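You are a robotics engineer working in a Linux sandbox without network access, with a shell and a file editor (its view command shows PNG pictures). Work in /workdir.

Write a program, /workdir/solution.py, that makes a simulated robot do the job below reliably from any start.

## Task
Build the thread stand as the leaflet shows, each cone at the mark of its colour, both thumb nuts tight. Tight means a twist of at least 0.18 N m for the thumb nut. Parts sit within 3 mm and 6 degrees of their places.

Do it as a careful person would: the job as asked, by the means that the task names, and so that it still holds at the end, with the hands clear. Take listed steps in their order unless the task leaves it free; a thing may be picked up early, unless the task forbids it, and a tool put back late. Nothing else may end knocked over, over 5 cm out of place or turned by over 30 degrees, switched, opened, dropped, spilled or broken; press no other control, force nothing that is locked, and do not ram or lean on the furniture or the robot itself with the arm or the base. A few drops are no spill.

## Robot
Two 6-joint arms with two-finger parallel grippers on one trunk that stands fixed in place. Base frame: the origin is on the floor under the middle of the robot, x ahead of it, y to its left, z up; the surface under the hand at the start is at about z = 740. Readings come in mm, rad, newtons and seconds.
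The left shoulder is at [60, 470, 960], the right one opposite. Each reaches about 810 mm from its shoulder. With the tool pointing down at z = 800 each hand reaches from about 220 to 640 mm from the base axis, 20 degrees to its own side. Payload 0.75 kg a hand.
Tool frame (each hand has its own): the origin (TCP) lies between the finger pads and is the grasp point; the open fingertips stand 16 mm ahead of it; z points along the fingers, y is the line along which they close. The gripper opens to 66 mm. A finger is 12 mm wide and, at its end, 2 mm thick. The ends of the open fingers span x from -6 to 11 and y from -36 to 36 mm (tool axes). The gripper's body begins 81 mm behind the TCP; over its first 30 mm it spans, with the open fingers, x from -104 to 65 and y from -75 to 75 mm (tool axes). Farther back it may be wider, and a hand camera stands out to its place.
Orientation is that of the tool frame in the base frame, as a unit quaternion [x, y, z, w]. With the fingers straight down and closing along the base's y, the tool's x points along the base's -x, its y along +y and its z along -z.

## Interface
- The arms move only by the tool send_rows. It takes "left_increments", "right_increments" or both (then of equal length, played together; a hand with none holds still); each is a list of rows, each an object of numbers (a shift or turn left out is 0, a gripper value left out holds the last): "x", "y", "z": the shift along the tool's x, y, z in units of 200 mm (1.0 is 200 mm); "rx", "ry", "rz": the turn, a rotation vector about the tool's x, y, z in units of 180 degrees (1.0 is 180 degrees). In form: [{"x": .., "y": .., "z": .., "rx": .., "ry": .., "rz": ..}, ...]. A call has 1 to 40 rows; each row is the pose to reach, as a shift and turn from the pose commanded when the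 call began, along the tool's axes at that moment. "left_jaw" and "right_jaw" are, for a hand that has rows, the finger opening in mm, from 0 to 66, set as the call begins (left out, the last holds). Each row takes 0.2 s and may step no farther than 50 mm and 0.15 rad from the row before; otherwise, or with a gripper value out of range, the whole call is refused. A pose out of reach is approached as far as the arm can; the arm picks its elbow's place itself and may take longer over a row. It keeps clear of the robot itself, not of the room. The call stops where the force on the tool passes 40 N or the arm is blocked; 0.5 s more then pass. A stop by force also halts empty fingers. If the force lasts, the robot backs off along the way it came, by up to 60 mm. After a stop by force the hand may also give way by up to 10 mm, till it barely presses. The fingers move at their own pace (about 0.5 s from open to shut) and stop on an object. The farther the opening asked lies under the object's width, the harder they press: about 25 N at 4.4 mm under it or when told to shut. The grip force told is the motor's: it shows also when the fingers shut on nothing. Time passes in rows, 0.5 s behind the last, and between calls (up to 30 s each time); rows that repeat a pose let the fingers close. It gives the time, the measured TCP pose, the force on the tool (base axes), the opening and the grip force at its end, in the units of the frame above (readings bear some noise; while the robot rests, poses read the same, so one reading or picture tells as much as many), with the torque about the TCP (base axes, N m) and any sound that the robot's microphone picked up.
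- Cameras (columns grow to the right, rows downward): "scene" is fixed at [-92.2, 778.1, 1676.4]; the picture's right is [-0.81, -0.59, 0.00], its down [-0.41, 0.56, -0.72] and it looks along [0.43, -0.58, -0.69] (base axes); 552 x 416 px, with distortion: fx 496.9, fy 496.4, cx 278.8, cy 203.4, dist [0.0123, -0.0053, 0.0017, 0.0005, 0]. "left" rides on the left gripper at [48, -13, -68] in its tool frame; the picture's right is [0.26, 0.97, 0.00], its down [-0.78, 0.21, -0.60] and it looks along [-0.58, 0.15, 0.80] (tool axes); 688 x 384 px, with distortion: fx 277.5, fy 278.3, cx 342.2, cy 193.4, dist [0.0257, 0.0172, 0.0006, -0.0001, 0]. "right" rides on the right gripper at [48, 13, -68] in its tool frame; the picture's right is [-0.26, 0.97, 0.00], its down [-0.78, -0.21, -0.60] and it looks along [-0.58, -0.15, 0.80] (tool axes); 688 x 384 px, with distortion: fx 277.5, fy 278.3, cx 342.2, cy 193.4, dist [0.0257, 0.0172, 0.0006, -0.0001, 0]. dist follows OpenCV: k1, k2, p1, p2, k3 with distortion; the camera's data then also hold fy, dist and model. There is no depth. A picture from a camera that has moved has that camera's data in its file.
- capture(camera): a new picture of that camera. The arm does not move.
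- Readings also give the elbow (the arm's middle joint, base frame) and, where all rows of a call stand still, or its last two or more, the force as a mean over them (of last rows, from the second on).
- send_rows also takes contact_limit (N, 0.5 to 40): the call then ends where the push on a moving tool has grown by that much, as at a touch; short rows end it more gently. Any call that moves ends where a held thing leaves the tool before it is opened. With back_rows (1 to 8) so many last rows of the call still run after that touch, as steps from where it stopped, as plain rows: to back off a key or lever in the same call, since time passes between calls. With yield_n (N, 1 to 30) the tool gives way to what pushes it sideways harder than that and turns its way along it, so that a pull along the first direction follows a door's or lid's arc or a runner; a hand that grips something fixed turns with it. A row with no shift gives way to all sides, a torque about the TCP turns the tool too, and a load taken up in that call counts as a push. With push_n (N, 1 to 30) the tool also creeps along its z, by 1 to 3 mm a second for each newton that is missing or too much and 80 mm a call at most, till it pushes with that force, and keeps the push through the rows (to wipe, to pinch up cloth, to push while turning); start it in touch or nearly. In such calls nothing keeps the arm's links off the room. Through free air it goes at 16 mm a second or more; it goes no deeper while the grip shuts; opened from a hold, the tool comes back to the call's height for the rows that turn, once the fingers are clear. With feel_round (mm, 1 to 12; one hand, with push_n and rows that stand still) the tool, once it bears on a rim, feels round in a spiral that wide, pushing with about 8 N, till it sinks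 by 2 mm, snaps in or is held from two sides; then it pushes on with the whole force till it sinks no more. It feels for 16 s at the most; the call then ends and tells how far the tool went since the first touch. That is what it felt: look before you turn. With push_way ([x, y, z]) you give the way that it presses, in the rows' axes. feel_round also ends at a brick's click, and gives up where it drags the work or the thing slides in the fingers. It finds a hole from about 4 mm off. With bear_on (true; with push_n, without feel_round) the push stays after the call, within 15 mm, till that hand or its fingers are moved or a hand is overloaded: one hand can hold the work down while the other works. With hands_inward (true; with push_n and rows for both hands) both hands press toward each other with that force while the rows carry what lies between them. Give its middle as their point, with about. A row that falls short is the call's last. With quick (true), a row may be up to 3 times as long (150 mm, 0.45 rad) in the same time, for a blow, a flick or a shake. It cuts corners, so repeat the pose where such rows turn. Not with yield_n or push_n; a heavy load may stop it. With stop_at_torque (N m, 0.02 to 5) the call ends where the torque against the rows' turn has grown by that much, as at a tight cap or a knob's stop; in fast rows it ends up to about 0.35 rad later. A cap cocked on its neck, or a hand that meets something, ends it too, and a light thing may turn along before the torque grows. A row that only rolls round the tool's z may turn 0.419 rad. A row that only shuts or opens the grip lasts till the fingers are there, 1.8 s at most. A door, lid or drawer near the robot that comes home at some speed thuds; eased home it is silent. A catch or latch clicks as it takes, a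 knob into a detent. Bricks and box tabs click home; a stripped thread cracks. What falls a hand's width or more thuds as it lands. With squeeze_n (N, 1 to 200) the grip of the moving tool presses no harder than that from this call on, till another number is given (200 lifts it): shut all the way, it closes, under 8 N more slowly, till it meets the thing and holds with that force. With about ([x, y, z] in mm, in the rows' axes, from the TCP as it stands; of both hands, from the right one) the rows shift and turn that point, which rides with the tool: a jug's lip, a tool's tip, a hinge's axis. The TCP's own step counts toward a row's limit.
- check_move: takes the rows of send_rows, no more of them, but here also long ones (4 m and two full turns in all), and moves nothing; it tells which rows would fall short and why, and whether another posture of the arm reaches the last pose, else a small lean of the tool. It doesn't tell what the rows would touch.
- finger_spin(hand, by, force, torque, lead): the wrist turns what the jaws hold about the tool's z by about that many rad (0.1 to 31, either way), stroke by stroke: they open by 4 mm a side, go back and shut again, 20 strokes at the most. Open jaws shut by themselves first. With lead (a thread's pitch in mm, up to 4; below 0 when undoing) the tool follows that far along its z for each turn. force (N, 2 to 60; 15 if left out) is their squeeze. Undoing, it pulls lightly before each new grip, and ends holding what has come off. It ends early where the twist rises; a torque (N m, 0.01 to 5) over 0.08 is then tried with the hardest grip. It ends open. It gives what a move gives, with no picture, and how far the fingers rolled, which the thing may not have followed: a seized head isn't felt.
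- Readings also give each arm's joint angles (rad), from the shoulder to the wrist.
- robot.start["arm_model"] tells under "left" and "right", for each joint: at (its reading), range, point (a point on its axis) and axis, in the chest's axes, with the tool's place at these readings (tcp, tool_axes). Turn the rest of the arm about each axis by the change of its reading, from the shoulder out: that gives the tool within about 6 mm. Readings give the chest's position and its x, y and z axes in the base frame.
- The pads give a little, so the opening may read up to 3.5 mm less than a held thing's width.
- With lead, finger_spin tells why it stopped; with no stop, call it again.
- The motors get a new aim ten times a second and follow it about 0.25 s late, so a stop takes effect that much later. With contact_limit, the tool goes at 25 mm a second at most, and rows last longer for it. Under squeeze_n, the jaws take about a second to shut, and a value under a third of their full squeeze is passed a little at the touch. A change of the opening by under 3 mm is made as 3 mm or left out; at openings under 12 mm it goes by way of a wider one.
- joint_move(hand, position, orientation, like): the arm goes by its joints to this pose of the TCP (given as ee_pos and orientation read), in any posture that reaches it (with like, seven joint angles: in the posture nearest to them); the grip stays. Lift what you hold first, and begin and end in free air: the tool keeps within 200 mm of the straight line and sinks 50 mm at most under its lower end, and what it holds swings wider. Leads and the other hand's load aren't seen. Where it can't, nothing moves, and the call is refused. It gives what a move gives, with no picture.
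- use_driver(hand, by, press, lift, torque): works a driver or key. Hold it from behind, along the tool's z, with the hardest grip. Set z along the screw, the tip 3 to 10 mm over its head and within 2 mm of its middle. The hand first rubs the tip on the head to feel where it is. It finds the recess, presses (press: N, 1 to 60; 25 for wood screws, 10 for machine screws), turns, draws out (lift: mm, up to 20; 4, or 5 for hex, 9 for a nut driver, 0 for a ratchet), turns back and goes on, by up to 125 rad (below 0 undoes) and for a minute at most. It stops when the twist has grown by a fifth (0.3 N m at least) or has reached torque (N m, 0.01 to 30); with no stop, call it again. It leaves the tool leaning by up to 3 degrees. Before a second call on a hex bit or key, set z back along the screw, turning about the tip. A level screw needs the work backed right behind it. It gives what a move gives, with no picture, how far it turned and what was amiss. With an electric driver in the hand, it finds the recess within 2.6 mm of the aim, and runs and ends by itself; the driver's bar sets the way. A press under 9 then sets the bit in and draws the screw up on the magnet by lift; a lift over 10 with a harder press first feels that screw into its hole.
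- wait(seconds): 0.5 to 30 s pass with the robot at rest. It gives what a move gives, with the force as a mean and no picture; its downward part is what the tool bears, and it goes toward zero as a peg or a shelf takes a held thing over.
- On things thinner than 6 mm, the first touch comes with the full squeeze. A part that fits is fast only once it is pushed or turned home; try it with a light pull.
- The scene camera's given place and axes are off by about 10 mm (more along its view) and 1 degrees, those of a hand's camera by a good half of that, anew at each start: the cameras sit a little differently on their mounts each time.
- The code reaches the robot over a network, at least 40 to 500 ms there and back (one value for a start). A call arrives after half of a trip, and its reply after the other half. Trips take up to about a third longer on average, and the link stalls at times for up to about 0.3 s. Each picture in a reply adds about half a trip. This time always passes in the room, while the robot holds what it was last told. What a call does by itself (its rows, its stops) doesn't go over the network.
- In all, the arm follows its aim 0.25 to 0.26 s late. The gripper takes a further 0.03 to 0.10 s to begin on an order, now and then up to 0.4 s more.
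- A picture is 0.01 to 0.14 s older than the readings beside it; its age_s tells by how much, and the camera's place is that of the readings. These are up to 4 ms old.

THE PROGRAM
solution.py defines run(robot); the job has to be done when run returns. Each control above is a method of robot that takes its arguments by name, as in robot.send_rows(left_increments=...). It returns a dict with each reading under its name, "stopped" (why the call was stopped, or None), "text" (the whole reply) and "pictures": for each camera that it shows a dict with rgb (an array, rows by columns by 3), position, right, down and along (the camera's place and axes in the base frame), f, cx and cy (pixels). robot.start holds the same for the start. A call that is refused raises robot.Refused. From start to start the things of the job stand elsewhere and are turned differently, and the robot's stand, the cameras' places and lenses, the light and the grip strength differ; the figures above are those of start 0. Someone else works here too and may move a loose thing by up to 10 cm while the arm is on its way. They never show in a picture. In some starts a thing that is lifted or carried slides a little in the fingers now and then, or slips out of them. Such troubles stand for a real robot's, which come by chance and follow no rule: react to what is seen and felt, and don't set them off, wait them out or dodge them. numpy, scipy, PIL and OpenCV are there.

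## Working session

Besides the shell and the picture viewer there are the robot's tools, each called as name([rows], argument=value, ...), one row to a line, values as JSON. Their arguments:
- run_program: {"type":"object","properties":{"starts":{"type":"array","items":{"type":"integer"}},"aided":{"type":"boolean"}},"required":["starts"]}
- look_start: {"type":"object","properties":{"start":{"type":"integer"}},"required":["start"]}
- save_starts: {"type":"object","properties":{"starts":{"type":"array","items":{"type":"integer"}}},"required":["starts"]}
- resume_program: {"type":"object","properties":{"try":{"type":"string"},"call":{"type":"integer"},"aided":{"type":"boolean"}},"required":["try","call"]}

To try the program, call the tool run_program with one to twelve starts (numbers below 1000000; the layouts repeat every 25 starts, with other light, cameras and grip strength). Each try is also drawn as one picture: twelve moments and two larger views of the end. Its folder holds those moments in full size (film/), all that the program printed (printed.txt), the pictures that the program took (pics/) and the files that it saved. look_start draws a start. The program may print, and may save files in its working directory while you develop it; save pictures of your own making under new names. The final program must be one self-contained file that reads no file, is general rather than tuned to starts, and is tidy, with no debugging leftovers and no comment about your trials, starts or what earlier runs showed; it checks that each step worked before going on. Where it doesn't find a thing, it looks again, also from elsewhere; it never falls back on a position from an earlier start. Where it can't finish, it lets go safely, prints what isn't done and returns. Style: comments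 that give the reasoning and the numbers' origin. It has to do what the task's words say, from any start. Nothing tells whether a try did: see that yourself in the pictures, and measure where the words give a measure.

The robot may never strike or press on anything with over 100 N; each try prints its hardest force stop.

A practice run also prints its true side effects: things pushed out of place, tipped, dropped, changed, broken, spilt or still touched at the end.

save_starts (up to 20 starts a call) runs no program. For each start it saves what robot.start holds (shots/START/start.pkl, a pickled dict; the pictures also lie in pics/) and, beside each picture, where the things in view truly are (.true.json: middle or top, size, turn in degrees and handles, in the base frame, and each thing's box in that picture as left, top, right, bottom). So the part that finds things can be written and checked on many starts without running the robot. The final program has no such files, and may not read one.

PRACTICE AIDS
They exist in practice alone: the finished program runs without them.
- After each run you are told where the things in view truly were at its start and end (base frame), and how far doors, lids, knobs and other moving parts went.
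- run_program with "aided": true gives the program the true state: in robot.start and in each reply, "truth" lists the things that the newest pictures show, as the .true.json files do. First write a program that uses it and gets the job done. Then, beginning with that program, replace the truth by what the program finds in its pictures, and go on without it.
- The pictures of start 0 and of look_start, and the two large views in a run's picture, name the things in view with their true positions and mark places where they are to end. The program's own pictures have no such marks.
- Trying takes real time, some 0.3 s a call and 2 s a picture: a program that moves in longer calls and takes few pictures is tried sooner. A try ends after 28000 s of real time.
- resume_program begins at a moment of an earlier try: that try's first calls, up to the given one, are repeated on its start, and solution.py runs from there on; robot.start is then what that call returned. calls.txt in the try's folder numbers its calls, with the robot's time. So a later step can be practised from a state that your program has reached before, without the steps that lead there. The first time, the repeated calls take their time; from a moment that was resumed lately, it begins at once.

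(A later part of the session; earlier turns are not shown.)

View /workdir/v/a.png

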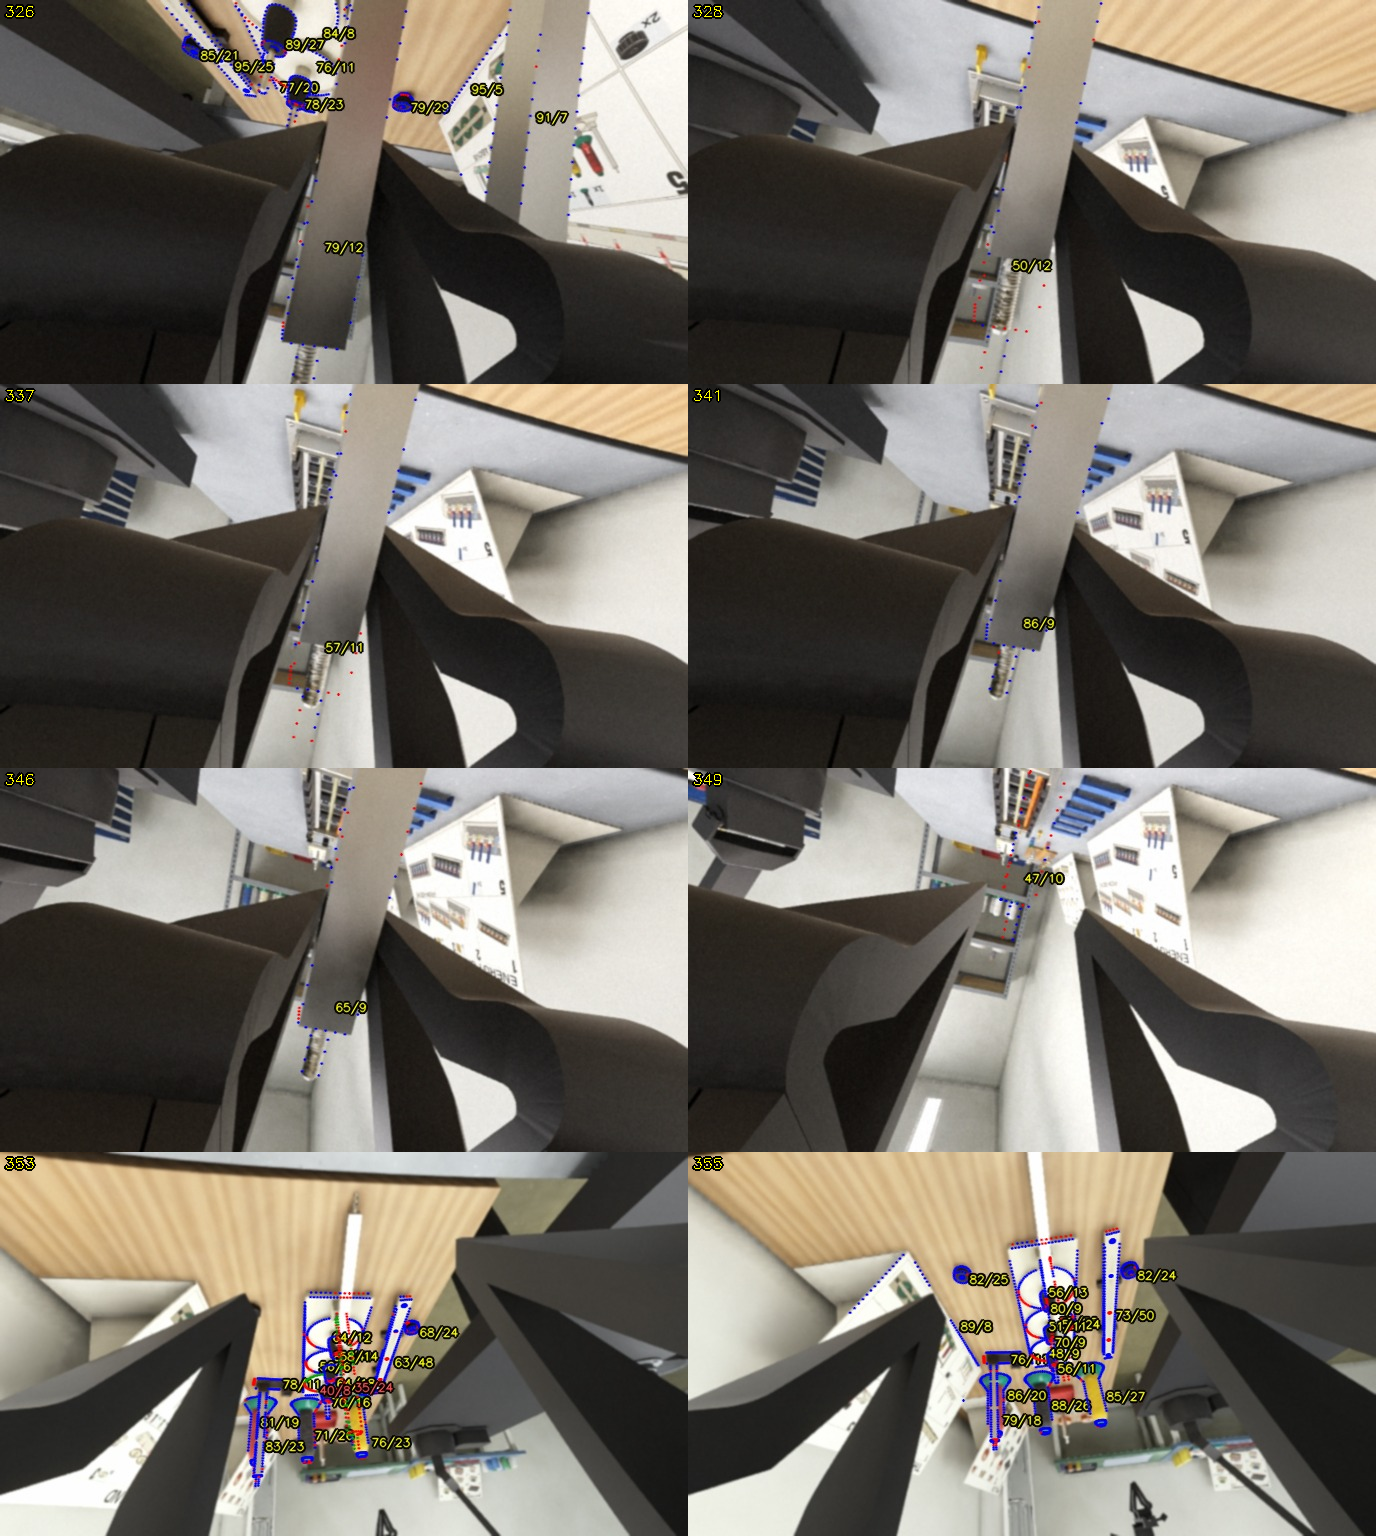

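```bash
cd /workdir; wc -l src/*.py; cat src/f_world.py
```

```text
   154 src/a_geometry.py
   310 src/b_shapes.py
   209 src/c_vision.py
    73 src/d_belief.py
   200 src/e_arm.py
   400 src/f_world.py
   115 src/g_trace.py
   269 src/h_plan.py
   307 src/i_handle.py
   318 src/j_job.py
  2355 total
# ----------------------------------------------------------------------------
# The parts, and keeping track of them with the hands' cameras.
# ----------------------------------------------------------------------------

class Kind:
    """What the parts of one kind share.  turns: how many turns about z leave it the same.
    patch: the colour, height and half sizes (or radius) by which it is found.  lies: the
    tilts (degrees, from its shape) at which it can come to rest on the bench after a fall."""

    def __init__(self, name, count, shape, turns, patch=(None,), lies=()):
        self.name, self.count, self.shape, self.patch, self.lies = name, count, shape, patch, lies
        self.turns = standing(0, 0, 0, np.arange(turns) * 2 * np.pi / turns)
        self.round = turns == ROUND
        self.corners = shape.corners()
        points = np.vstack([self.corners] + [edge[0] for edge in shape.parts])
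        self.outline = points[np.unique(np.round(points / 16), axis=0, return_index=True)[1]]
        self.radius, self.low, self.high = np.hypot(points[:, 0], points[:, 1]).max(), points.min(0), points.max(0)
        self.middle = (self.low + self.high) / 2
        points = self.low + (self.high - self.low) * qmc.Halton(3, scramble=False).random(1500)
        self.body = points[shape.distance(points) < 0][:70]

    def level(self, shift):
        """The covariance of such a part that stands level and may be this far off."""
        return spread(shift, 0.05, 0.03, 0 if self.round else shift / max(self.radius, 30) / DEG)

    def askew(self, shift):
        """The covariance of such a part that lies anyhow, if its ends may be this far off."""
        x, y, z = np.maximum(self.high - self.middle, 20)
        deviations = shift / np.array([1, 1, 1, max(y, z), max(x, z), np.inf if self.round else max(x, y)])
        carry = adjoint(pose(self.middle))
        return carry @ np.diag(deviations ** 2) @ carry.T

    def lowest(self, T):
        return apply(T, self.corners)[..., 2].min(-1)

    def lying(self, x, y, yaw, tilt):
        """Poses in which such a part touches the bench with this tilt, its middle over x, y."""
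        T = standing(x, y, 0, yaw) @ pose(R=turn(1, tilt)) @ pose(-self.middle)
        return raised(T, TABLE_Z - self.lowest(T))

    def apart(self, A, B):
        """How far two poses differ at the worst corner, but for turns that leave the part the same."""
        return np.linalg.norm(apply(A @ self.turns, self.corners) - apply(B, self.corners), axis=-1).max(1).min()


ROUND = 24      # a round part is tried in steps of 15 degrees
FOOT = Kind("foot", 1, foot_shape(), 1, ("white", PLATE_TOP, 58, 205))
CONE = Kind("cone", 3, cone_shape(), ROUND, ("green", 8, 42), (0, 99, 45))
RACK = Kind("post rack", 1, rack_shape(), 2, ("dark", 12, 52, 22))
POST = Kind("post", 2, post_shape(), 4, ("white",), (0, 90))
BAR = Kind("bar", 1, bar_shape(), 2, ("white", REST_TOP + BAR_TOP, 12, 202), (0,))
RESTS = Kind("bar rest", 1, rests_shape(), 2)
DISH = Kind("dish", 3, dish_shape(), ROUND, ("white", 7, 53), (0,))
HOLDER = Kind("holder", 3, holder_shape(), ROUND, ("dark", 15, 14), (0, 98, 180))
NUT = Kind("thumb nut", 2, nut_shape(), ROUND, ("dark", 12, 13.5), (0, 90, 180, 46))
LEAFLET = Kind("leaflet", 1, leaflet_shape(), 1)
SURROUNDINGS = surroundings_shape()

# Parts are searched for on the whole bench between its front edge and the wall.
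CELL = 3.0
BENCH_X, BENCH_Y = np.meshgrid(np.arange(215, 830, CELL), np.arange(-430, 650, CELL), indexing="ij")
# A part in view has 0.6 to 1 of its edges found, clutter about 0.2, and a nut taken for a holder 0.5.
UNSEEN, SEEN, SURE = 0.27, 0.42, 0.62
FINGER_NOISE = np.diag([1.2, 0.6, 1.8, 0.016, 0.016, 0.016]) ** 2      # their rounded edges are vague
POST_PLAY = spread(0.5, 0.2, 0.7, 1.5)                                  # in a slot or socket
LIFT, RACK_LIFT = 25.0, 40.0
# The colour marks on the foot's front: the middle line of each, and their height.
MARKS, MARK_HEIGHT = [polyline([(-58, y - 14, 9.3), (-58, y + 14, 9.3)], 8) for y in SPINDLES], 8.0
# Points all over the work place, from the leaflet's lower edge.
WORK_PLACE = np.array(list(itertools.product(np.arange(BENCH_FRONT + 25, 100, 35), np.arange(-420, 480, 35), [12])))


class Part(Frame):
    def __init__(self, belief, kind):
        super().__init__(belief, None, np.eye(4), spread())
        self.kind, self.lost, self.place = kind, True, None
        self.strayed = False        # whether it has ever left its place unseen
        self.slack = spread()       # how it may move unnoticed where it now is
        self.lift = 0.0             # how far it has to go straight up to be free
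        self.colours = []           # views of its coloured spots: number, size in the picture, colour

    def rest(self, parent, local, covariance, slack, lift):
        if self.place:
            self.place.part, self.place.done, self.place = None, False, None
        self.put(parent, local, covariance)
        self.slack, self.lift, self.lost = slack, lift, False

    def stand(self, T, covariance):
        self.rest(None, T, covariance, self.kind.level(3.0), LIFT)

    @property
    def fallen(self):
        return tilt_of(self.pose) > 25 * DEG

    def colour(self, spot=0):
        """The median of the three largest views of a spot; None if it has not been seen."""
        views = sorted((view for view in self.colours if view[0] == spot), key=lambda view: view[1])[-3:]
        return np.median([view[2] for view in views], 0) if views else None


class Shot:
    """A picture of one hand's camera, with the state of the arms at that time."""

    def __init__(self, arm, q, other, view):
        self.arm, self.q, self.gap, self.view = arm, q, arm.gap, view
        self.other_arm = other.spheres(other.q, other.gap)
        self.fits, self.missed = {}, []

    def mask_fingers(self):
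        covered, g = np.zeros_like(self.view.clear), self.gap / 2
        corners = np.array([(-1.8, g, 16), (8.1, g, 16), (8.1, g + 1.9, 16), (15.6, g + 19, -23),
                            (16.6, g + 60, -24), (-32, g + 90, -60), (-32, g + 8, -66), (-1.8, g, 16)])
        for way in (1, -1):
            uv = self.view.pixels(apply(inverse(self.arm.camera.local), polyline(corners * (1, way, 1), 12)))
            cv2.fillPoly(covered, [np.clip(uv, -3000, 3000).round().astype(np.int32)], 1)
        self.view.clear = 1 - cv2.dilate(covered, np.ones((9, 9), np.uint8))

    @property
    def camera(self):
        return self.arm.tool(self.q) @ self.arm.camera.local

    def expect(self, frame):
        """A frame's pose as the camera has it, its twist for each error of the filter,
        and the covariances of that twist: by the readings' noise alone, and in all."""
        tool = self.arm.locate(self.q)
        (camera, own), (T, J) = self.arm.camera.locate(tool), tool if frame is self.arm else frame.locate()
        T = inverse(camera) @ T
        H = J - adjoint(inverse(T)) @ own
        carry = adjoint(inverse(self.arm.camera.local @ T))
        noise = FINGER_NOISE if frame is self.arm else carry @ READING_NOISE @ carry.T * (not frame.rides_on(self.arm))
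        return T, H, noise, H @ frame.belief.covariance @ H.T + noise

    def absorb(self, frame, fit):
        T, H, noise, _ = self.expect(frame)
        frame.belief.update(H, fit.information, fit.pull_from(T), noise)
        self.fits[frame] = fit

    def hidden(self, points, parts):
        """Whether these parts or the other arm hide points given in the camera's frame."""
        camera = self.camera
        centres, radii = apply(inverse(camera), self.other_arm[0]), self.other_arm[1]
        ahead = unit(points) @ centres.T
        along = np.clip(ahead, 0, np.linalg.norm(points, axis=1)[:, None])
        hidden = ((centres * centres).sum(1) - along * (2 * ahead - along) < radii ** 2).any(1)
        for part in parts:
            back = inverse(part.pose) @ camera
            hidden |= part.kind.shape.hides(back[:3, 3], apply(back, points), 0.8)
        return hidden

    def plain(self, points, parts):
        """Whether these points of the room are in plain view."""
        points = apply(inverse(self.camera), points)
        return (points[:, 2] > 30) & self.view.shows(self.view.pixels(points)) & ~self.hidden(points, parts)

    def measure(self, kind, T, covariance, parts):
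        """Fits a kind of part near T (camera frame), where these parts don't hide it."""
        fit = self.view.fit(kind.shape, T, covariance, lambda points: self.hidden(points, parts))
        return fit if fit and fit.amount >= 5 else None

    def likeness(self, colour, parts):
        """For each pixel: how much it has this colour, judged against the wooden top (so whatever
        the light), and whether it can tell, being clear of the fingers and these parts."""
        rgb = self.view.rgb + 2
        red, green, blue = rgb[::4, ::4].reshape(-1, 3).T
        wooden = (abs(blue / red - 0.53) < 0.19) & (abs(green / red - 0.77) < 0.15) & (red > 60)
        wood = np.median(np.c_[red, green, blue][wooden], 0) if wooden.sum() > 50 else (180, 145, 100)
        red, green, blue = np.moveaxis(rgb / wood, -1, 0)
        light = np.maximum(red, green)
        # In grain and shadow the wood keeps its blue at 0.76 to 1.1 of its red, and its light over 0.42.
        vivid = np.maximum(green - 1.5 * red, 0.76 - blue / red) / 0.1
        score = {"white": np.minimum((blue - 1.2) / 0.3, (red - 0.8) / 0.2), "green": (green - 1.5 * red) / 0.2,
                 "dark": (0.58 - light) / 0.2, "vivid": vivid, "deep": np.maximum(vivid, (0.5 - light) / 0.1),
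                 "strange": np.max([blue / red - 1.1, 0.76 - blue / red, 0.42 - light], 0) / 0.1}[colour]
        clear = self.view.without(self.hidden(1500 * self.view.rays(), parts))
        return (np.dstack([np.clip(score, 0, 1), np.ones_like(score)]) * clear).astype(np.float32)


class Tally:
    """The likenesses of several shots, to be looked up at points of the room."""

    def __init__(self, likenesses):
        self.layers = [(inverse(shot.camera), shot.view, image) for shot, image in likenesses.items()]

    def at(self, points):
        """How many of the shots show the colour at each point, and how many can tell."""
        total = 0
        for back, view, image in self.layers:
            seen = apply(back, points)
            total = total + sample(image, np.where(seen[..., 2:] > 30, view.pixels(seen), -9), cv2.BORDER_CONSTANT)
        return np.moveaxis(total, -1, 0)


def bench_plane(level):
    return np.dstack([BENCH_X, BENCH_Y, np.full_like(BENCH_X, TABLE_Z + level)])


def peaks(rating, bench, least, apart):
    """The cells of the bench's grid with the highest ratings, one by one, leaving out the neighbours' places."""
    points = apply(inverse(bench), bench_plane(10).reshape(-1, 3))
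    rating = rating * ((SURROUNDINGS.distance(points) > 0) & (points[:, 0] > BENCH_FRONT)).reshape(rating.shape)
    while rating.max() > least:
        cell = np.unravel_index(rating.argmax(), rating.shape)
        yield cell
        rating[np.hypot(BENCH_X - BENCH_X[cell], BENCH_Y - BENCH_Y[cell]) < apart] = 0


def patches(shots, kind, parts, bench, count):
    """The likeliest poses of a kind on the bench, by its colour patch in these shots.
    Each shot is laid on the plane of the patch, where all views of it coincide."""
    colour, level, *size = kind.patch
    total, views = Tally({shot: shot.likeness(colour, parts) for shot in shots}).at(bench_plane(level))
    maps = total / np.maximum(views, 1), np.minimum(views, 1)
    half = int((np.linalg.norm(size) + 20) / CELL)
    offsets = np.dstack(np.mgrid[-half:half + 1, -half:half + 1]) * CELL
    yaws = DEG * (np.zeros(1) if kind.round else np.arange(-90, 90, 8) if kind is RACK else np.arange(-42, 43, 1.5))
    ratings = np.zeros((len(yaws), *BENCH_X.shape), np.float32)
    for rating, yaw in zip(ratings, yaws):
        x, y = np.moveaxis(np.abs(offsets @ turn(2, yaw)[:2, :2]), -1, 0)
        beyond = np.hypot(x, y) - size[0] if kind.round else np.maximum(x - size[0], y - size[1])
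        for sign, mask in ((1, beyond < 0), (-1, (beyond > 6) & (beyond < 18))):      # the patch, a band round it
            kernel = (mask / mask.sum()).astype(np.float32)
            amount, shown = (cv2.filter2D(m, -1, kernel, borderType=cv2.BORDER_CONSTANT) for m in maps)
            rating += sign * amount / np.maximum(shown, 0.4)
    cells = itertools.islice(peaks(ratings.max(0), bench, 0.3, 1.8 * min(size)), count)
    return [standing(BENCH_X[cell], BENCH_Y[cell], TABLE_Z + REST_TOP * (kind is BAR), yaws[ratings.argmax(0)[cell]])
            for cell in cells]


class World:
    """Both arms and all parts.  A part is lost until a picture has shown it."""

    def __init__(self, robot):
        self.belief = Belief()
        self.left, self.right = self.arms = [Arm(robot, side, self.belief) for side in ("left", "right")]
        self.parts = [Part(self.belief, kind) for kind in (FOOT, CONE, RACK, POST, BAR, RESTS, DISH, HOLDER, NUT, LEAFLET)
                      for _ in range(kind.count)]
        self.foot, self.rack, self.bar, self.rests, self.leaflet = (
            self.of(kind)[0] for kind in (FOOT, RACK, BAR, RESTS, LEAFLET))
        self.leaflet.stand(standing(650, 105, TABLE_Z), spread(60))     # at the back of the work place
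        self.probe = Frame(self.belief, None, np.eye(4), spread())      # stands in for a part being tried
        self.open_view = {}                                             # each camera's view past open fingers
        self.odds = np.ones(len(WORK_PLACE))                            # of finding a lost part at each point
        self.trail = []                                                 # the last shots since a part was lost

    def other(self, arm):
        return self.right if arm is self.left else self.left

    def of(self, kind):
        return [part for part in self.parts if part.kind is kind]

    def lost(self):
        return [part for part in self.parts if part.lost]

    def known(self, but=()):
        return [part for part in self.parts if not any(part.rides_on(other) for other in [*self.lost(), *but])]

    def shoot(self, arm, fingers=False):
        shot = Shot(arm, arm.q, self.other(arm), View(arm.robot.capture(camera=arm.side)["pictures"][arm.side]))
        if fingers:         # they tell how the camera sits on the hand
            T, _, _, covariance = shot.expect(arm)
            fit = shot.view.fit(fingers_shape(shot.gap), T, covariance)
            if fit and fit.support > 0.55:
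                shot.absorb(arm, fit)
        shot.mask_fingers()
        self.open_view.setdefault(arm, shot.view)
        return shot

    def match(self, shot, part):
        """Whether the shot shows the part about where it is believed; None if it can't tell."""
        T, _, _, tight = shot.expect(part)
        others = [other for other in self.known() if other is not part]
        fit = shot.measure(part.kind, T, tight + part.slack / 25, others)
        if fit is None:
            return None
        slack = part.slack
        # A held part may have slid far, and along a post most edges still fit then.
        for wider, good in ((slack, 0.85), (6 * slack, 0.8)) if part is shot.arm.load else ((slack, 0.6),):
            wide = fit.support < good and shot.measure(part.kind, T, tight + wider, others)
            if wide and wide.support > fit.support + 0.08:
                fit, slack = wide, wider
        if fit.support < SEEN:
            return False if fit.support < UNSEEN and fit.amount > 9 else None
        if fit.evidence(T, tight + slack) > fit.evidence(T, tight) + 2:        # it has moved
            part.loosen(slack)
        shot.absorb(part, fit)
        self.note_colours(shot, part, others)
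        return True

    def note_colours(self, shot, part, others):
        """Notes the colour of a cone's thread, or of each mark on the foot's front."""
        T = shot.expect(part)[0]
        eye = inverse(T)[:3, 3]
        if part.kind is FOOT:
            spots, across = MARKS, MARK_HEIGHT * UP
        elif part.kind is CONE:
            out = unit(eye * (1, 1, 0))
            spots, across = [23.4 * out + polyline([55 * UP, 115 * UP], 8)], 20 * np.cross(UP, out)
        else:
            return
        for number, spot in enumerate(spots):
            uv = shot.view.pixels(apply(T, spot))
            sides = np.array([uv[-1] - uv[0], shot.view.pixels(apply(T, spot[4] + across)) - uv[4]])
            size = abs(np.linalg.det(sides)) / np.linalg.norm(sides, axis=1).max()      # its narrow side, in px
            clear = shot.plain(apply(part.pose, spot), others) & ~part.kind.shape.hides(eye, spot, -0.4)
            if size > 6.5 and clear.sum() > 5:      # narrower, it takes on the colours beside it
                part.colours.append((number, size, np.median(shot.view.colours(uv[clear]), 0) * shot.view.gain))

    def confirm(self, shots, kind, T, covariance):
        """How well the shots bear out a part near T, with the best shot and its fit."""
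        self.probe.put(None, T, covariance)
        others, fits = [part for part in self.known() if kind is not FOOT or part is not self.foot], []
        for shot in shots:
            seen, _, _, wide = shot.expect(self.probe)
            fits.append((shot, shot.measure(kind, seen, wide, others)))
        fits = [(shot, fit) for shot, fit in fits if fit]
        if not fits:
            return 0, None, None
        support = np.average([fit.support for _, fit in fits], weights=[fit.amount for _, fit in fits])
        return support, *max(fits, key=lambda pair: (pair[1].support - UNSEEN) * pair[1].amount)

    def anchor(self, shot):
        """An arm's first pictures may be centimetres off.  The foot, found in one by its
        colour, ties that arm to the other."""
        for T in patches([shot], FOOT, [], self.leaflet.pose, 1):
            support, _, fit = self.confirm([shot], FOOT, T, FOOT.level(5))
            if support > SEEN and fit.amount > 25:
                if self.foot.lost:
                    self.foot.stand(T, FOOT.level(40))
                shot.absorb(self.foot, fit)
                return True
        return False

    def find(self, shots):
        """Searches the shots for lost parts that stand as at the start, the large ones
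        first: they hide the rest.  One that may have fallen is left to a closer search."""
        for kinds in ([FOOT], [CONE], [RACK], [POST], [BAR], [DISH], [HOLDER, NUT]):
            lost = [part for part in self.lost()
                    if part.kind in kinds and (part.kind in (FOOT, RACK, POST) or not part.strayed)]
            if not lost or kinds == [POST] and self.rack.lost:
                continue
            if kinds == [POST]:
                poses, covariance = [self.rack.pose @ pose((x, 0, RACK_FLOOR)) for x in RACK_SLOTS], 3 * POST_PLAY
            else:
                poses = patches(shots, kinds[0], self.known(), self.leaflet.pose, len(lost) + 2)
                covariance = kinds[0].level(5)
            trials = [max(((*self.confirm(shots, kind, T, covariance), kind, T) for kind in kinds),
                          key=lambda trial: trial[0]) for T in poses]
            trials = [trial for trial in trials if trial[0] > (SURE if NUT in kinds else SEEN)]
            for _, best, fit, kind, T in sorted(trials, key=lambda trial: (UNSEEN - trial[0]) * trial[2].amount ** 0.5):
                part = next((part for part in lost if part.lost and part.kind is kind), None)
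                rivals = [other for other in self.known() if other.kind in kinds]
                if part and all(np.linalg.norm((other.pose - T)[:3, 3]) > 1.5 * kind.radius for other in rivals):
                    self.restore(part, T)
                    best.absorb(part, fit)
                    for shot in shots:
                        if shot is not best:
                            self.match(shot, part)
        for shot in shots if self.lost() else []:
            points = apply(self.leaflet.pose, WORK_PLACE)
            near = np.linalg.norm(points - shot.camera[:3, 3], axis=1) < 450
            self.odds[near & shot.plain(points, self.known())] *= 0.3

    def lose(self, part):
        """A part that has gone is most likely within 10 cm of where it was."""
        part.stand(part.pose, spread())
        part.lost, part.strayed, part.colours, self.trail = True, True, part.colours * (part is self.foot), []
        away = np.linalg.norm((apply(self.leaflet.pose, WORK_PLACE) - part.pose[:3, 3])[:, :2], axis=1)
        self.odds = np.maximum(self.odds, 1 + 30 * np.exp(-(away / 110) ** 2))

    def restore(self, part, T):
        part.stand(T, part.kind.level(20))
        if part.kind is POST:
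            part.rest(self.rack, inverse(self.rack.pose) @ T, POST_PLAY, POST_PLAY, RACK_LIFT)
        if part.kind is BAR:
            self.rests.stand(raised(T, -REST_TOP), spread())

    def refilter(self, shots):
        """The first updates were made about poses that were far off.  This forgets what
        they taught, starts from where they led, and takes in all the shots anew."""
        for shot in shots:
            for part in self.known([self.rests]):
                self.match(shot, part)
        for frame in self.belief.frames:
            frame.put(frame.parent, frame.local, frame.prior)
        for shot in shots:
            for frame, fit in list(shot.fits.items()):
                shot.absorb(frame, fit)

    def look(self, arm):
        """Takes a picture and refines all that it shows.  A loose part that has gone from its
        place is lost.  While one is, it may be what hides another, so no more are given up."""
        shot = self.shoot(arm)
        parts = sorted(self.known([self.rests]), key=lambda part: not part.rides_on(arm))
        shot.missed = [part for part in parts if self.match(shot, part) is False]
        for part in [] if self.lost() else shot.missed:
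            if part.parent in (None, self.rack) and part is not self.leaflet and part in self.known():
                self.lose(part)
        self.find([shot])
        self.trail = self.trail[-5:] + [shot] if self.lost() else []
        return shot
```

```bash
cd /workdir; cat src/i_handle.py
```

```text
# ----------------------------------------------------------------------------
# Handling: looking round, picking, carrying, fitting and screwing parts.
# ----------------------------------------------------------------------------

# Tool poses (x, y, z, azimuth, lean), higher than any part, whose pictures cover the work place.
SURVEY = {"left": [(300, 200, 1080, 0, 5), (420, 140, 1060, 10, 10), (440, 420, 1070, -10, 15),
                   (270, 450, 1080, -25, 0)],
          "right": [(400, -100, 1040, 45, 15), (270, -40, 1080, 10, 0), (400, -220, 1050, 10, 12),
                    (270, -260, 1060, 15, 0)]}
PARKED = {"left": (250, 560, 1060, 0, 5), "right": (250, -400, 1040, 0, 5)}

# In the fingers, about the point of the pinch: how well a part sits, and how it may slip.
GRIP_SPREAD = np.diag([0.5, 0.3, 0.5, 0.4 * DEG, 1.0 * DEG, 0.5 * DEG]) ** 2
GRIP_SLACK = np.diag([3.0, 0.4, 3.0, 1.0 * DEG, 6.0 * DEG, 1.0 * DEG]) ** 2
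# On its place: how a part may be off by its play, or by not being quite down.
PLAY = {DISH: spread(0.5, 2, 1), HOLDER: spread(0.5, 2, 1), POST: POST_PLAY + spread(0, 2),
        CONE: spread(1.5, 2, 1), BAR: spread(2, 2, 0.4, 0.4), NUT: spread(0.7, 2, 1)}

# The twist read on a free nut is the wrist's friction, up to 0.07 N m with a noise of 0.025.
# Once the nut bears on the bar it grows by about 0.6 N m a radian; 0.18 is asked for.
BEARING, TIGHT = 0.13, 0.33
TURN_STEP = 0.11
PITCH, MOST_TURNS = 1.0, 11         # an M6 thread; the nut has under 7 mm to go


def tool_at(x, y, z, azimuth, lean):
    return pose((x, y, z), leaning(azimuth * DEG, lean * DEG))


class Place:
    """Where a part belongs, on a parent or on the bench (None).  The part goes on from rise mm
    higher up, finds its way in from catch mm off, and comes to rest short mm too high."""

    def __init__(self, name, kind, parent, local, rise=0.0, catch=1.0, short=0.0):
        self.name, self.kind, self.parent, self.local = name, kind, parent, local
        self.rise, self.catch, self.short = rise, catch, short
        self.part, self.done, self.faults = None, False, 0

    @property
    def pose(self):
        return self.parent.pose @ self.local if self.parent else self.local

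    def gates(self, arm):
        """The points of the part that have to find their way in, one after the other.  Each
        comes with a function: the part's pose as that point enters, aimed an offset beside."""
        return [(np.zeros(3), lambda offset: shifted(self.pose, (*offset, self.rise)))] if self.rise else []


class Hunt:
    """Where to try next for a hole that is believed at offset 0: each try that
    meets the rim makes the offsets within catch of it less likely."""

    def __init__(self, catch):
        self.catch = catch
        self.offsets = np.dstack(np.mgrid[-14:15, -14:15]).reshape(-1, 2) * catch / 3
        self.odds = (1 + (self.offsets ** 2).sum(1) / catch ** 2 / 3) ** -2.5

    def caught(self, offsets):
        return np.exp(-(cdist(offsets, self.offsets) / self.catch) ** 4)

    def best(self):
        return self.offsets[np.argmax(self.caught(self.offsets) @ self.odds)]

    def failed(self, offsets):
        self.odds *= 1 - 0.85 * self.caught(offsets).mean(0)


class Handler(Planner):
    def travel(self, arm, T):
        arm.find_aim()
        arm.follow(self.route(arm, arm.joints(T)))

    def park(self, arm):
        T = tool_at(*PARKED[arm.side])
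        if np.linalg.norm((arm.pose - T)[:3, 3]) > 40:
            self.travel(arm, T)

    def by_nearness(self, point):
        return sorted(self.arms, key=lambda arm: np.linalg.norm(arm.shoulder[:3, 3] - point))

    def inspect(self, points, distance, slant, arms=None):
        """Goes to look at these points with the first arm that has a view of them.  Gives the shot, or None."""
        for arm in arms or self.by_nearness(np.mean(points, 0)):
            self.park(self.other(arm))
            T = self.vantage(arm, points, distance, slant)
            if T is not None:
                self.travel(arm, T)
                if arm.gap < FULL_GAP - 3 and not arm.load:
                    arm.set_jaw(FULL_GAP)
                return self.look(arm)
        return None

    def survey(self):
        """Finds the parts, and with them where each arm truly is.  A second survey looks from other places."""
        shots = []
        self.park(self.right)
        for arm in self.arms:
            for place in SURVEY[arm.side]:
                other = self.random.uniform(-1, 1, 5) * (40, 50, 0, 25, 5) * min(self.setbacks, 1)
                self.travel(arm, tool_at(*place + other))
                shots.append(self.shoot(arm, fingers=True))
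            self.park(arm)
            if not any(self.anchor(shot) for shot in shots if shot.arm is arm):
                raise Trouble(f"the {arm.side} camera does not show the foot")
        for shot in shots:
            self.match(shot, self.foot)
            self.match(shot, self.leaflet)
        self.find(shots)
        self.refilter(shots)

    def seek(self):
        """Takes some looks for lost parts: at what may be one, else where they are likeliest by then."""
        points = apply(self.leaflet.pose, WORK_PLACE)
        near, followed = cdist(points, points) < 90, []
        for looks in itertools.count():
            hints = [hint for hint in self.trace()
                     if sum(np.linalg.norm(hint.mean(0) - old) < 50 for old in followed) < 4]
            if not self.lost() or looks == 10:
                return
            # From this far all of the part is in view, and the fingers are above it however it stands.
            distance = 190 + 0.8 * max(max(part.kind.high[2], part.kind.radius) for part in self.lost())
            if hints:
                followed.append(hints[0].mean(0))
                self.inspect(hints[0], distance, self.random.uniform(18, 40))
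            else:
                patch = near[np.argmax(near @ self.odds)]
                self.inspect(points[patch], max(distance, 290), self.random.uniform(15, 40))
                self.odds[patch] *= 0.6

    def pick(self, move):
        arm, part, hold, planned = move.arm, move.part, move.hold, move.part.pose

        def tool(distance):
            return backed(part.pose @ move.grip, distance)

        def still_there():
            shot = self.look(arm)
            if part not in self.known() or np.linalg.norm((part.pose - planned)[:3, 3]) > 8:
                raise Trouble(f"the {part.kind.name} has been moved")
            return part in shot.fits

        self.park(self.other(arm))
        if arm.gap > hold.opening + 3:
            arm.set_jaw(hold.opening)
        far = arm.joints(tool(APPROACH + 90))       # a first look, before the hand is among the things
        if in_range(far, 0.05) and self.clearance(arm, far, arm.gap, travelling=True) > 15:
            self.travel(arm, tool(APPROACH + 90))
            still_there()
        self.travel(arm, tool(APPROACH))
        if arm.gap < hold.opening - 3:
            arm.set_jaw(hold.opening)
        seen = still_there()
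        arm.way_out = arm.pose[:3, 3]
        arm.glide(tool(APPROACH / 3))
        if not (still_there() or seen):
            self.lose(part)
            raise Trouble(f"the {part.kind.name} is not in view")
        arm.glide(tool(5), 4)
        arm.settle(tool(0), hold.pinch, 1.8)
        self.grip(arm, part, hold.length if abs(move.grip[2, 1]) > 0.9 else hold.width)
        # The pads centre the part and set it parallel to themselves.
        pinch, lift = pose(hold.pinch), raised(arm.pose, part.lift)
        off = untwist(inverse(arm.pose @ pinch) @ part.pose @ move.grip @ pinch) * (1, 0, 1, 0, 1, 0)
        carry = adjoint(move.grip @ pinch)
        part.rest(arm, pinch @ twist(off) @ inverse(move.grip @ pinch),
                  carry @ GRIP_SPREAD @ carry.T, carry @ GRIP_SLACK @ carry.T, 0)
        arm.load, arm.held_gap, arm.way_out = part, arm.gap, lift[:3, 3]
        arm.glide(lift, 5, free=False)
        arm.way_out = None
        self.look(arm)

    def grip(self, arm, part, width):
        arm.set_jaw(0)
        if not -4 < arm.gap - width < 2:       # the pads give by up to 3.5 mm
            raise Trouble(f"the fingers missed the {part.kind.name}")

    def face(self, arm, place):
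        """Of the turns about its axis that leave the load the same, takes the best for this place as its own."""
        part = arm.load
        scores, grips = self.rate(arm, part.kind, place.pose[None], inverse(part.local)[None], place.rise)
        if scores[0, 0] == -np.inf:
            raise Trouble(f"the {part.kind.name} cannot be set down as it is held")
        turned = grips[0, 0] @ part.local
        part.rename(inverse(turned))
        part.slack = adjoint(turned) @ part.slack @ adjoint(turned).T

    def put(self, arm, place):
        part, planned, offset = arm.load, place.pose, (0, 0)

        def tool(height):
            return shifted(place.pose, (*offset, height)) @ inverse(part.local)

        def off_place():
            return (part.pose - place.pose)[:3, 3]

        self.face(arm, place)
        self.travel(arm, tool(place.rise + 22))
        self.look(arm)
        if place.parent and (place.parent not in self.known() or np.linalg.norm((place.pose - planned)[:3, 3]) > 8):
            raise Trouble(f"the {place.parent.kind.name} has been moved")
        arm.way_out = tool(place.rise + 22)[:3, 3]
        for hole, entry in place.gates(arm):
            self.thread(arm, hole, entry, place.catch)
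        if place.rise and place.catch < 2:      # a snug part shows where its pin truly is
            offset = off_place()[:2]
        height, last = off_place()[2], place.short + 4
        for height in np.linspace(height, last, int(np.ceil((height - last) / 25)) + 1)[1:] if height > last else []:
            arm.glide(tool(height), 5, free=False)
        for press, allowed in ((1.5, 3.5), (5.0, 10.0)):       # let go a little high, it drops home
            arm.glide(tool(place.short - press), 2.5, free=False)
            self.look(arm)
            highest = (apply(part.pose, part.kind.outline) - apply(place.pose, part.kind.outline))[:, 2].max()
            if highest < place.short + allowed:
                return self.release(arm, place)
        raise Trouble(f"the {part.kind.name} does not go down")

    def thread(self, arm, hole, entry, catch):
        """Taps until this point of the load has gone in by half the depth of a tap."""
        part, hunt = arm.load, Hunt(catch)
        for _ in range(12):
            offset = hunt.best()
            beside = arm.tap(entry(offset) @ inverse(part.local), apply(part.local, hole), 0.4 * catch)
            self.look(arm)
            off = apply(part.pose, hole) - apply(entry((0, 0)), hole)
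            if off[2] < -TAP / 2:
                return
            hunt.failed([offset + beside, off[:2]])
            arm.glide(raised(arm.pose, TAP - off[2]), 4, free=False)
            self.look(arm)
        raise Trouble(f"the {part.kind.name} does not go on")

    def release(self, arm, place):
        part, way_out = arm.load, backed(arm.pose, APPROACH)
        self.seat(part, place)
        arm.load, arm.way_out = None, way_out[:3, 3]
        arm.set_jaw(arm.opening)
        arm.glide(way_out, 7)
        arm.way_out = None
        self.look(arm)

    def seat(self, part, place):
        """Takes a part that has left the fingers to be on this place, till pictures tell better."""
        if part.fallen:
            part.rest(None, part.pose, part.kind.askew(3), part.kind.askew(3), LIFT)
        elif place.parent is None:
            level = standing(*part.pose[:2, 3], part.kind.lowest(place.pose), yaw_of(part.pose))
            part.stand(level, part.kind.level(2 + 10 * tilt_of(part.pose)))
        else:
            local, play = inverse(place.parent.pose) @ raised(place.pose, place.short), PLAY[part.kind]
            part.rest(place.parent, local, play / 2, play, place.rise + 16)
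            part.place, place.part = place, part
            self.foot.loosen(FOOT.level(0.5))

    def stroke(self, arm, nut):
        """Tool poses about a nut's foot for one clockwise stroke.  The fingers point straight down
        if the arm reaches that far; else they lean, and the whole hand swings round the nut."""
        angles = np.arange(20, -21, -1) * TURN_STEP
        azimuth = np.arctan2(*(nut.pose - arm.shoulder)[1::-1, 3])
        for lean in np.array([0, 15, 20, 25, 30, 35, 40]) * DEG:
            grips = pose((13 + 5 * np.sin(lean)) * UP, leaning(azimuth + angles, lean)) @ pose(-11 * UP)
            q = arm.joints(np.array([shifted(grips, nut.pose[:3, 3] + height * UP) for height in (-7, 0, 45)]))
            good = (in_range(q, 0.05) & (np.abs(q[..., 3]) < 1.1)).all(0)
            good &= self.clearance(arm, q[1], HOLDS[NUT].opening, [nut]) > NARROW
            within = np.abs(angles) < np.abs(angles[~good]).min(initial=np.inf)
            if within.sum() * TURN_STEP > 1.6:
                return grips[within]
        raise Trouble(f"the {arm.side} arm cannot turn the {nut.kind.name}")

    def tighten(self, nut):
        """Screws a nut down stroke by stroke, till the twist shows that it is tight."""
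        arm = self.by_nearness(nut.pose[:3, 3])[0]
        grips, twists, turned = self.stroke(arm, nut), [0.0] * 8, 0.0

        def tools(height=0.0):
            return shifted(grips, nut.pose[:3, 3] + height * UP)

        def tight():        # a weak grip may slip at a lower twist, which has to last then
            return np.mean(twists[-2:]) > TIGHT or np.median(twists[-8:]) > TIGHT - 0.07

        self.park(self.other(arm))
        self.travel(arm, tools(40)[0])
        arm.set_jaw(HOLDS[NUT].opening)
        if nut not in self.look(arm).fits:
            raise Trouble(f"the {nut.kind.name} is not in view")
        arm.way_out, done = arm.pose[:3, 3], 0
        arm.glide(tools(4)[0], 6)
        while not tight() and turned < 2 * np.pi * MOST_TURNS:
            if done:
                arm.follow(arm.joints(tools(2))[done::-1])
            self.look(arm)
            arm.settle(tools()[0], 11 * UP, 2.0)
            self.grip(arm, nut, HOLDS[NUT].width)
            path, done = arm.joints(tools()) - arm.joints(tools()[0]) + arm.q, 0
            while done < len(path) - 1 and not tight():
                rows = path[done + 1:][:4 if max(twists[-2:]) < BEARING else 1]
                arm.follow(rows, free=False)
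                twists.append(arm.torque[2])
                done += len(rows)
            arm.way_out = tools(40)[done][:3, 3]
            arm.set_jaw(arm.opening)
            turned += done * TURN_STEP
            nut.local = raised(nut.local, -PITCH * done * TURN_STEP / (2 * np.pi))
            nut.loosen(spread(0.2, 0.5))
        arm.glide(tools(40)[done], 6)
        arm.way_out = None
        if not tight():
            raise Trouble(f"the {nut.kind.name} does not get tight")
```

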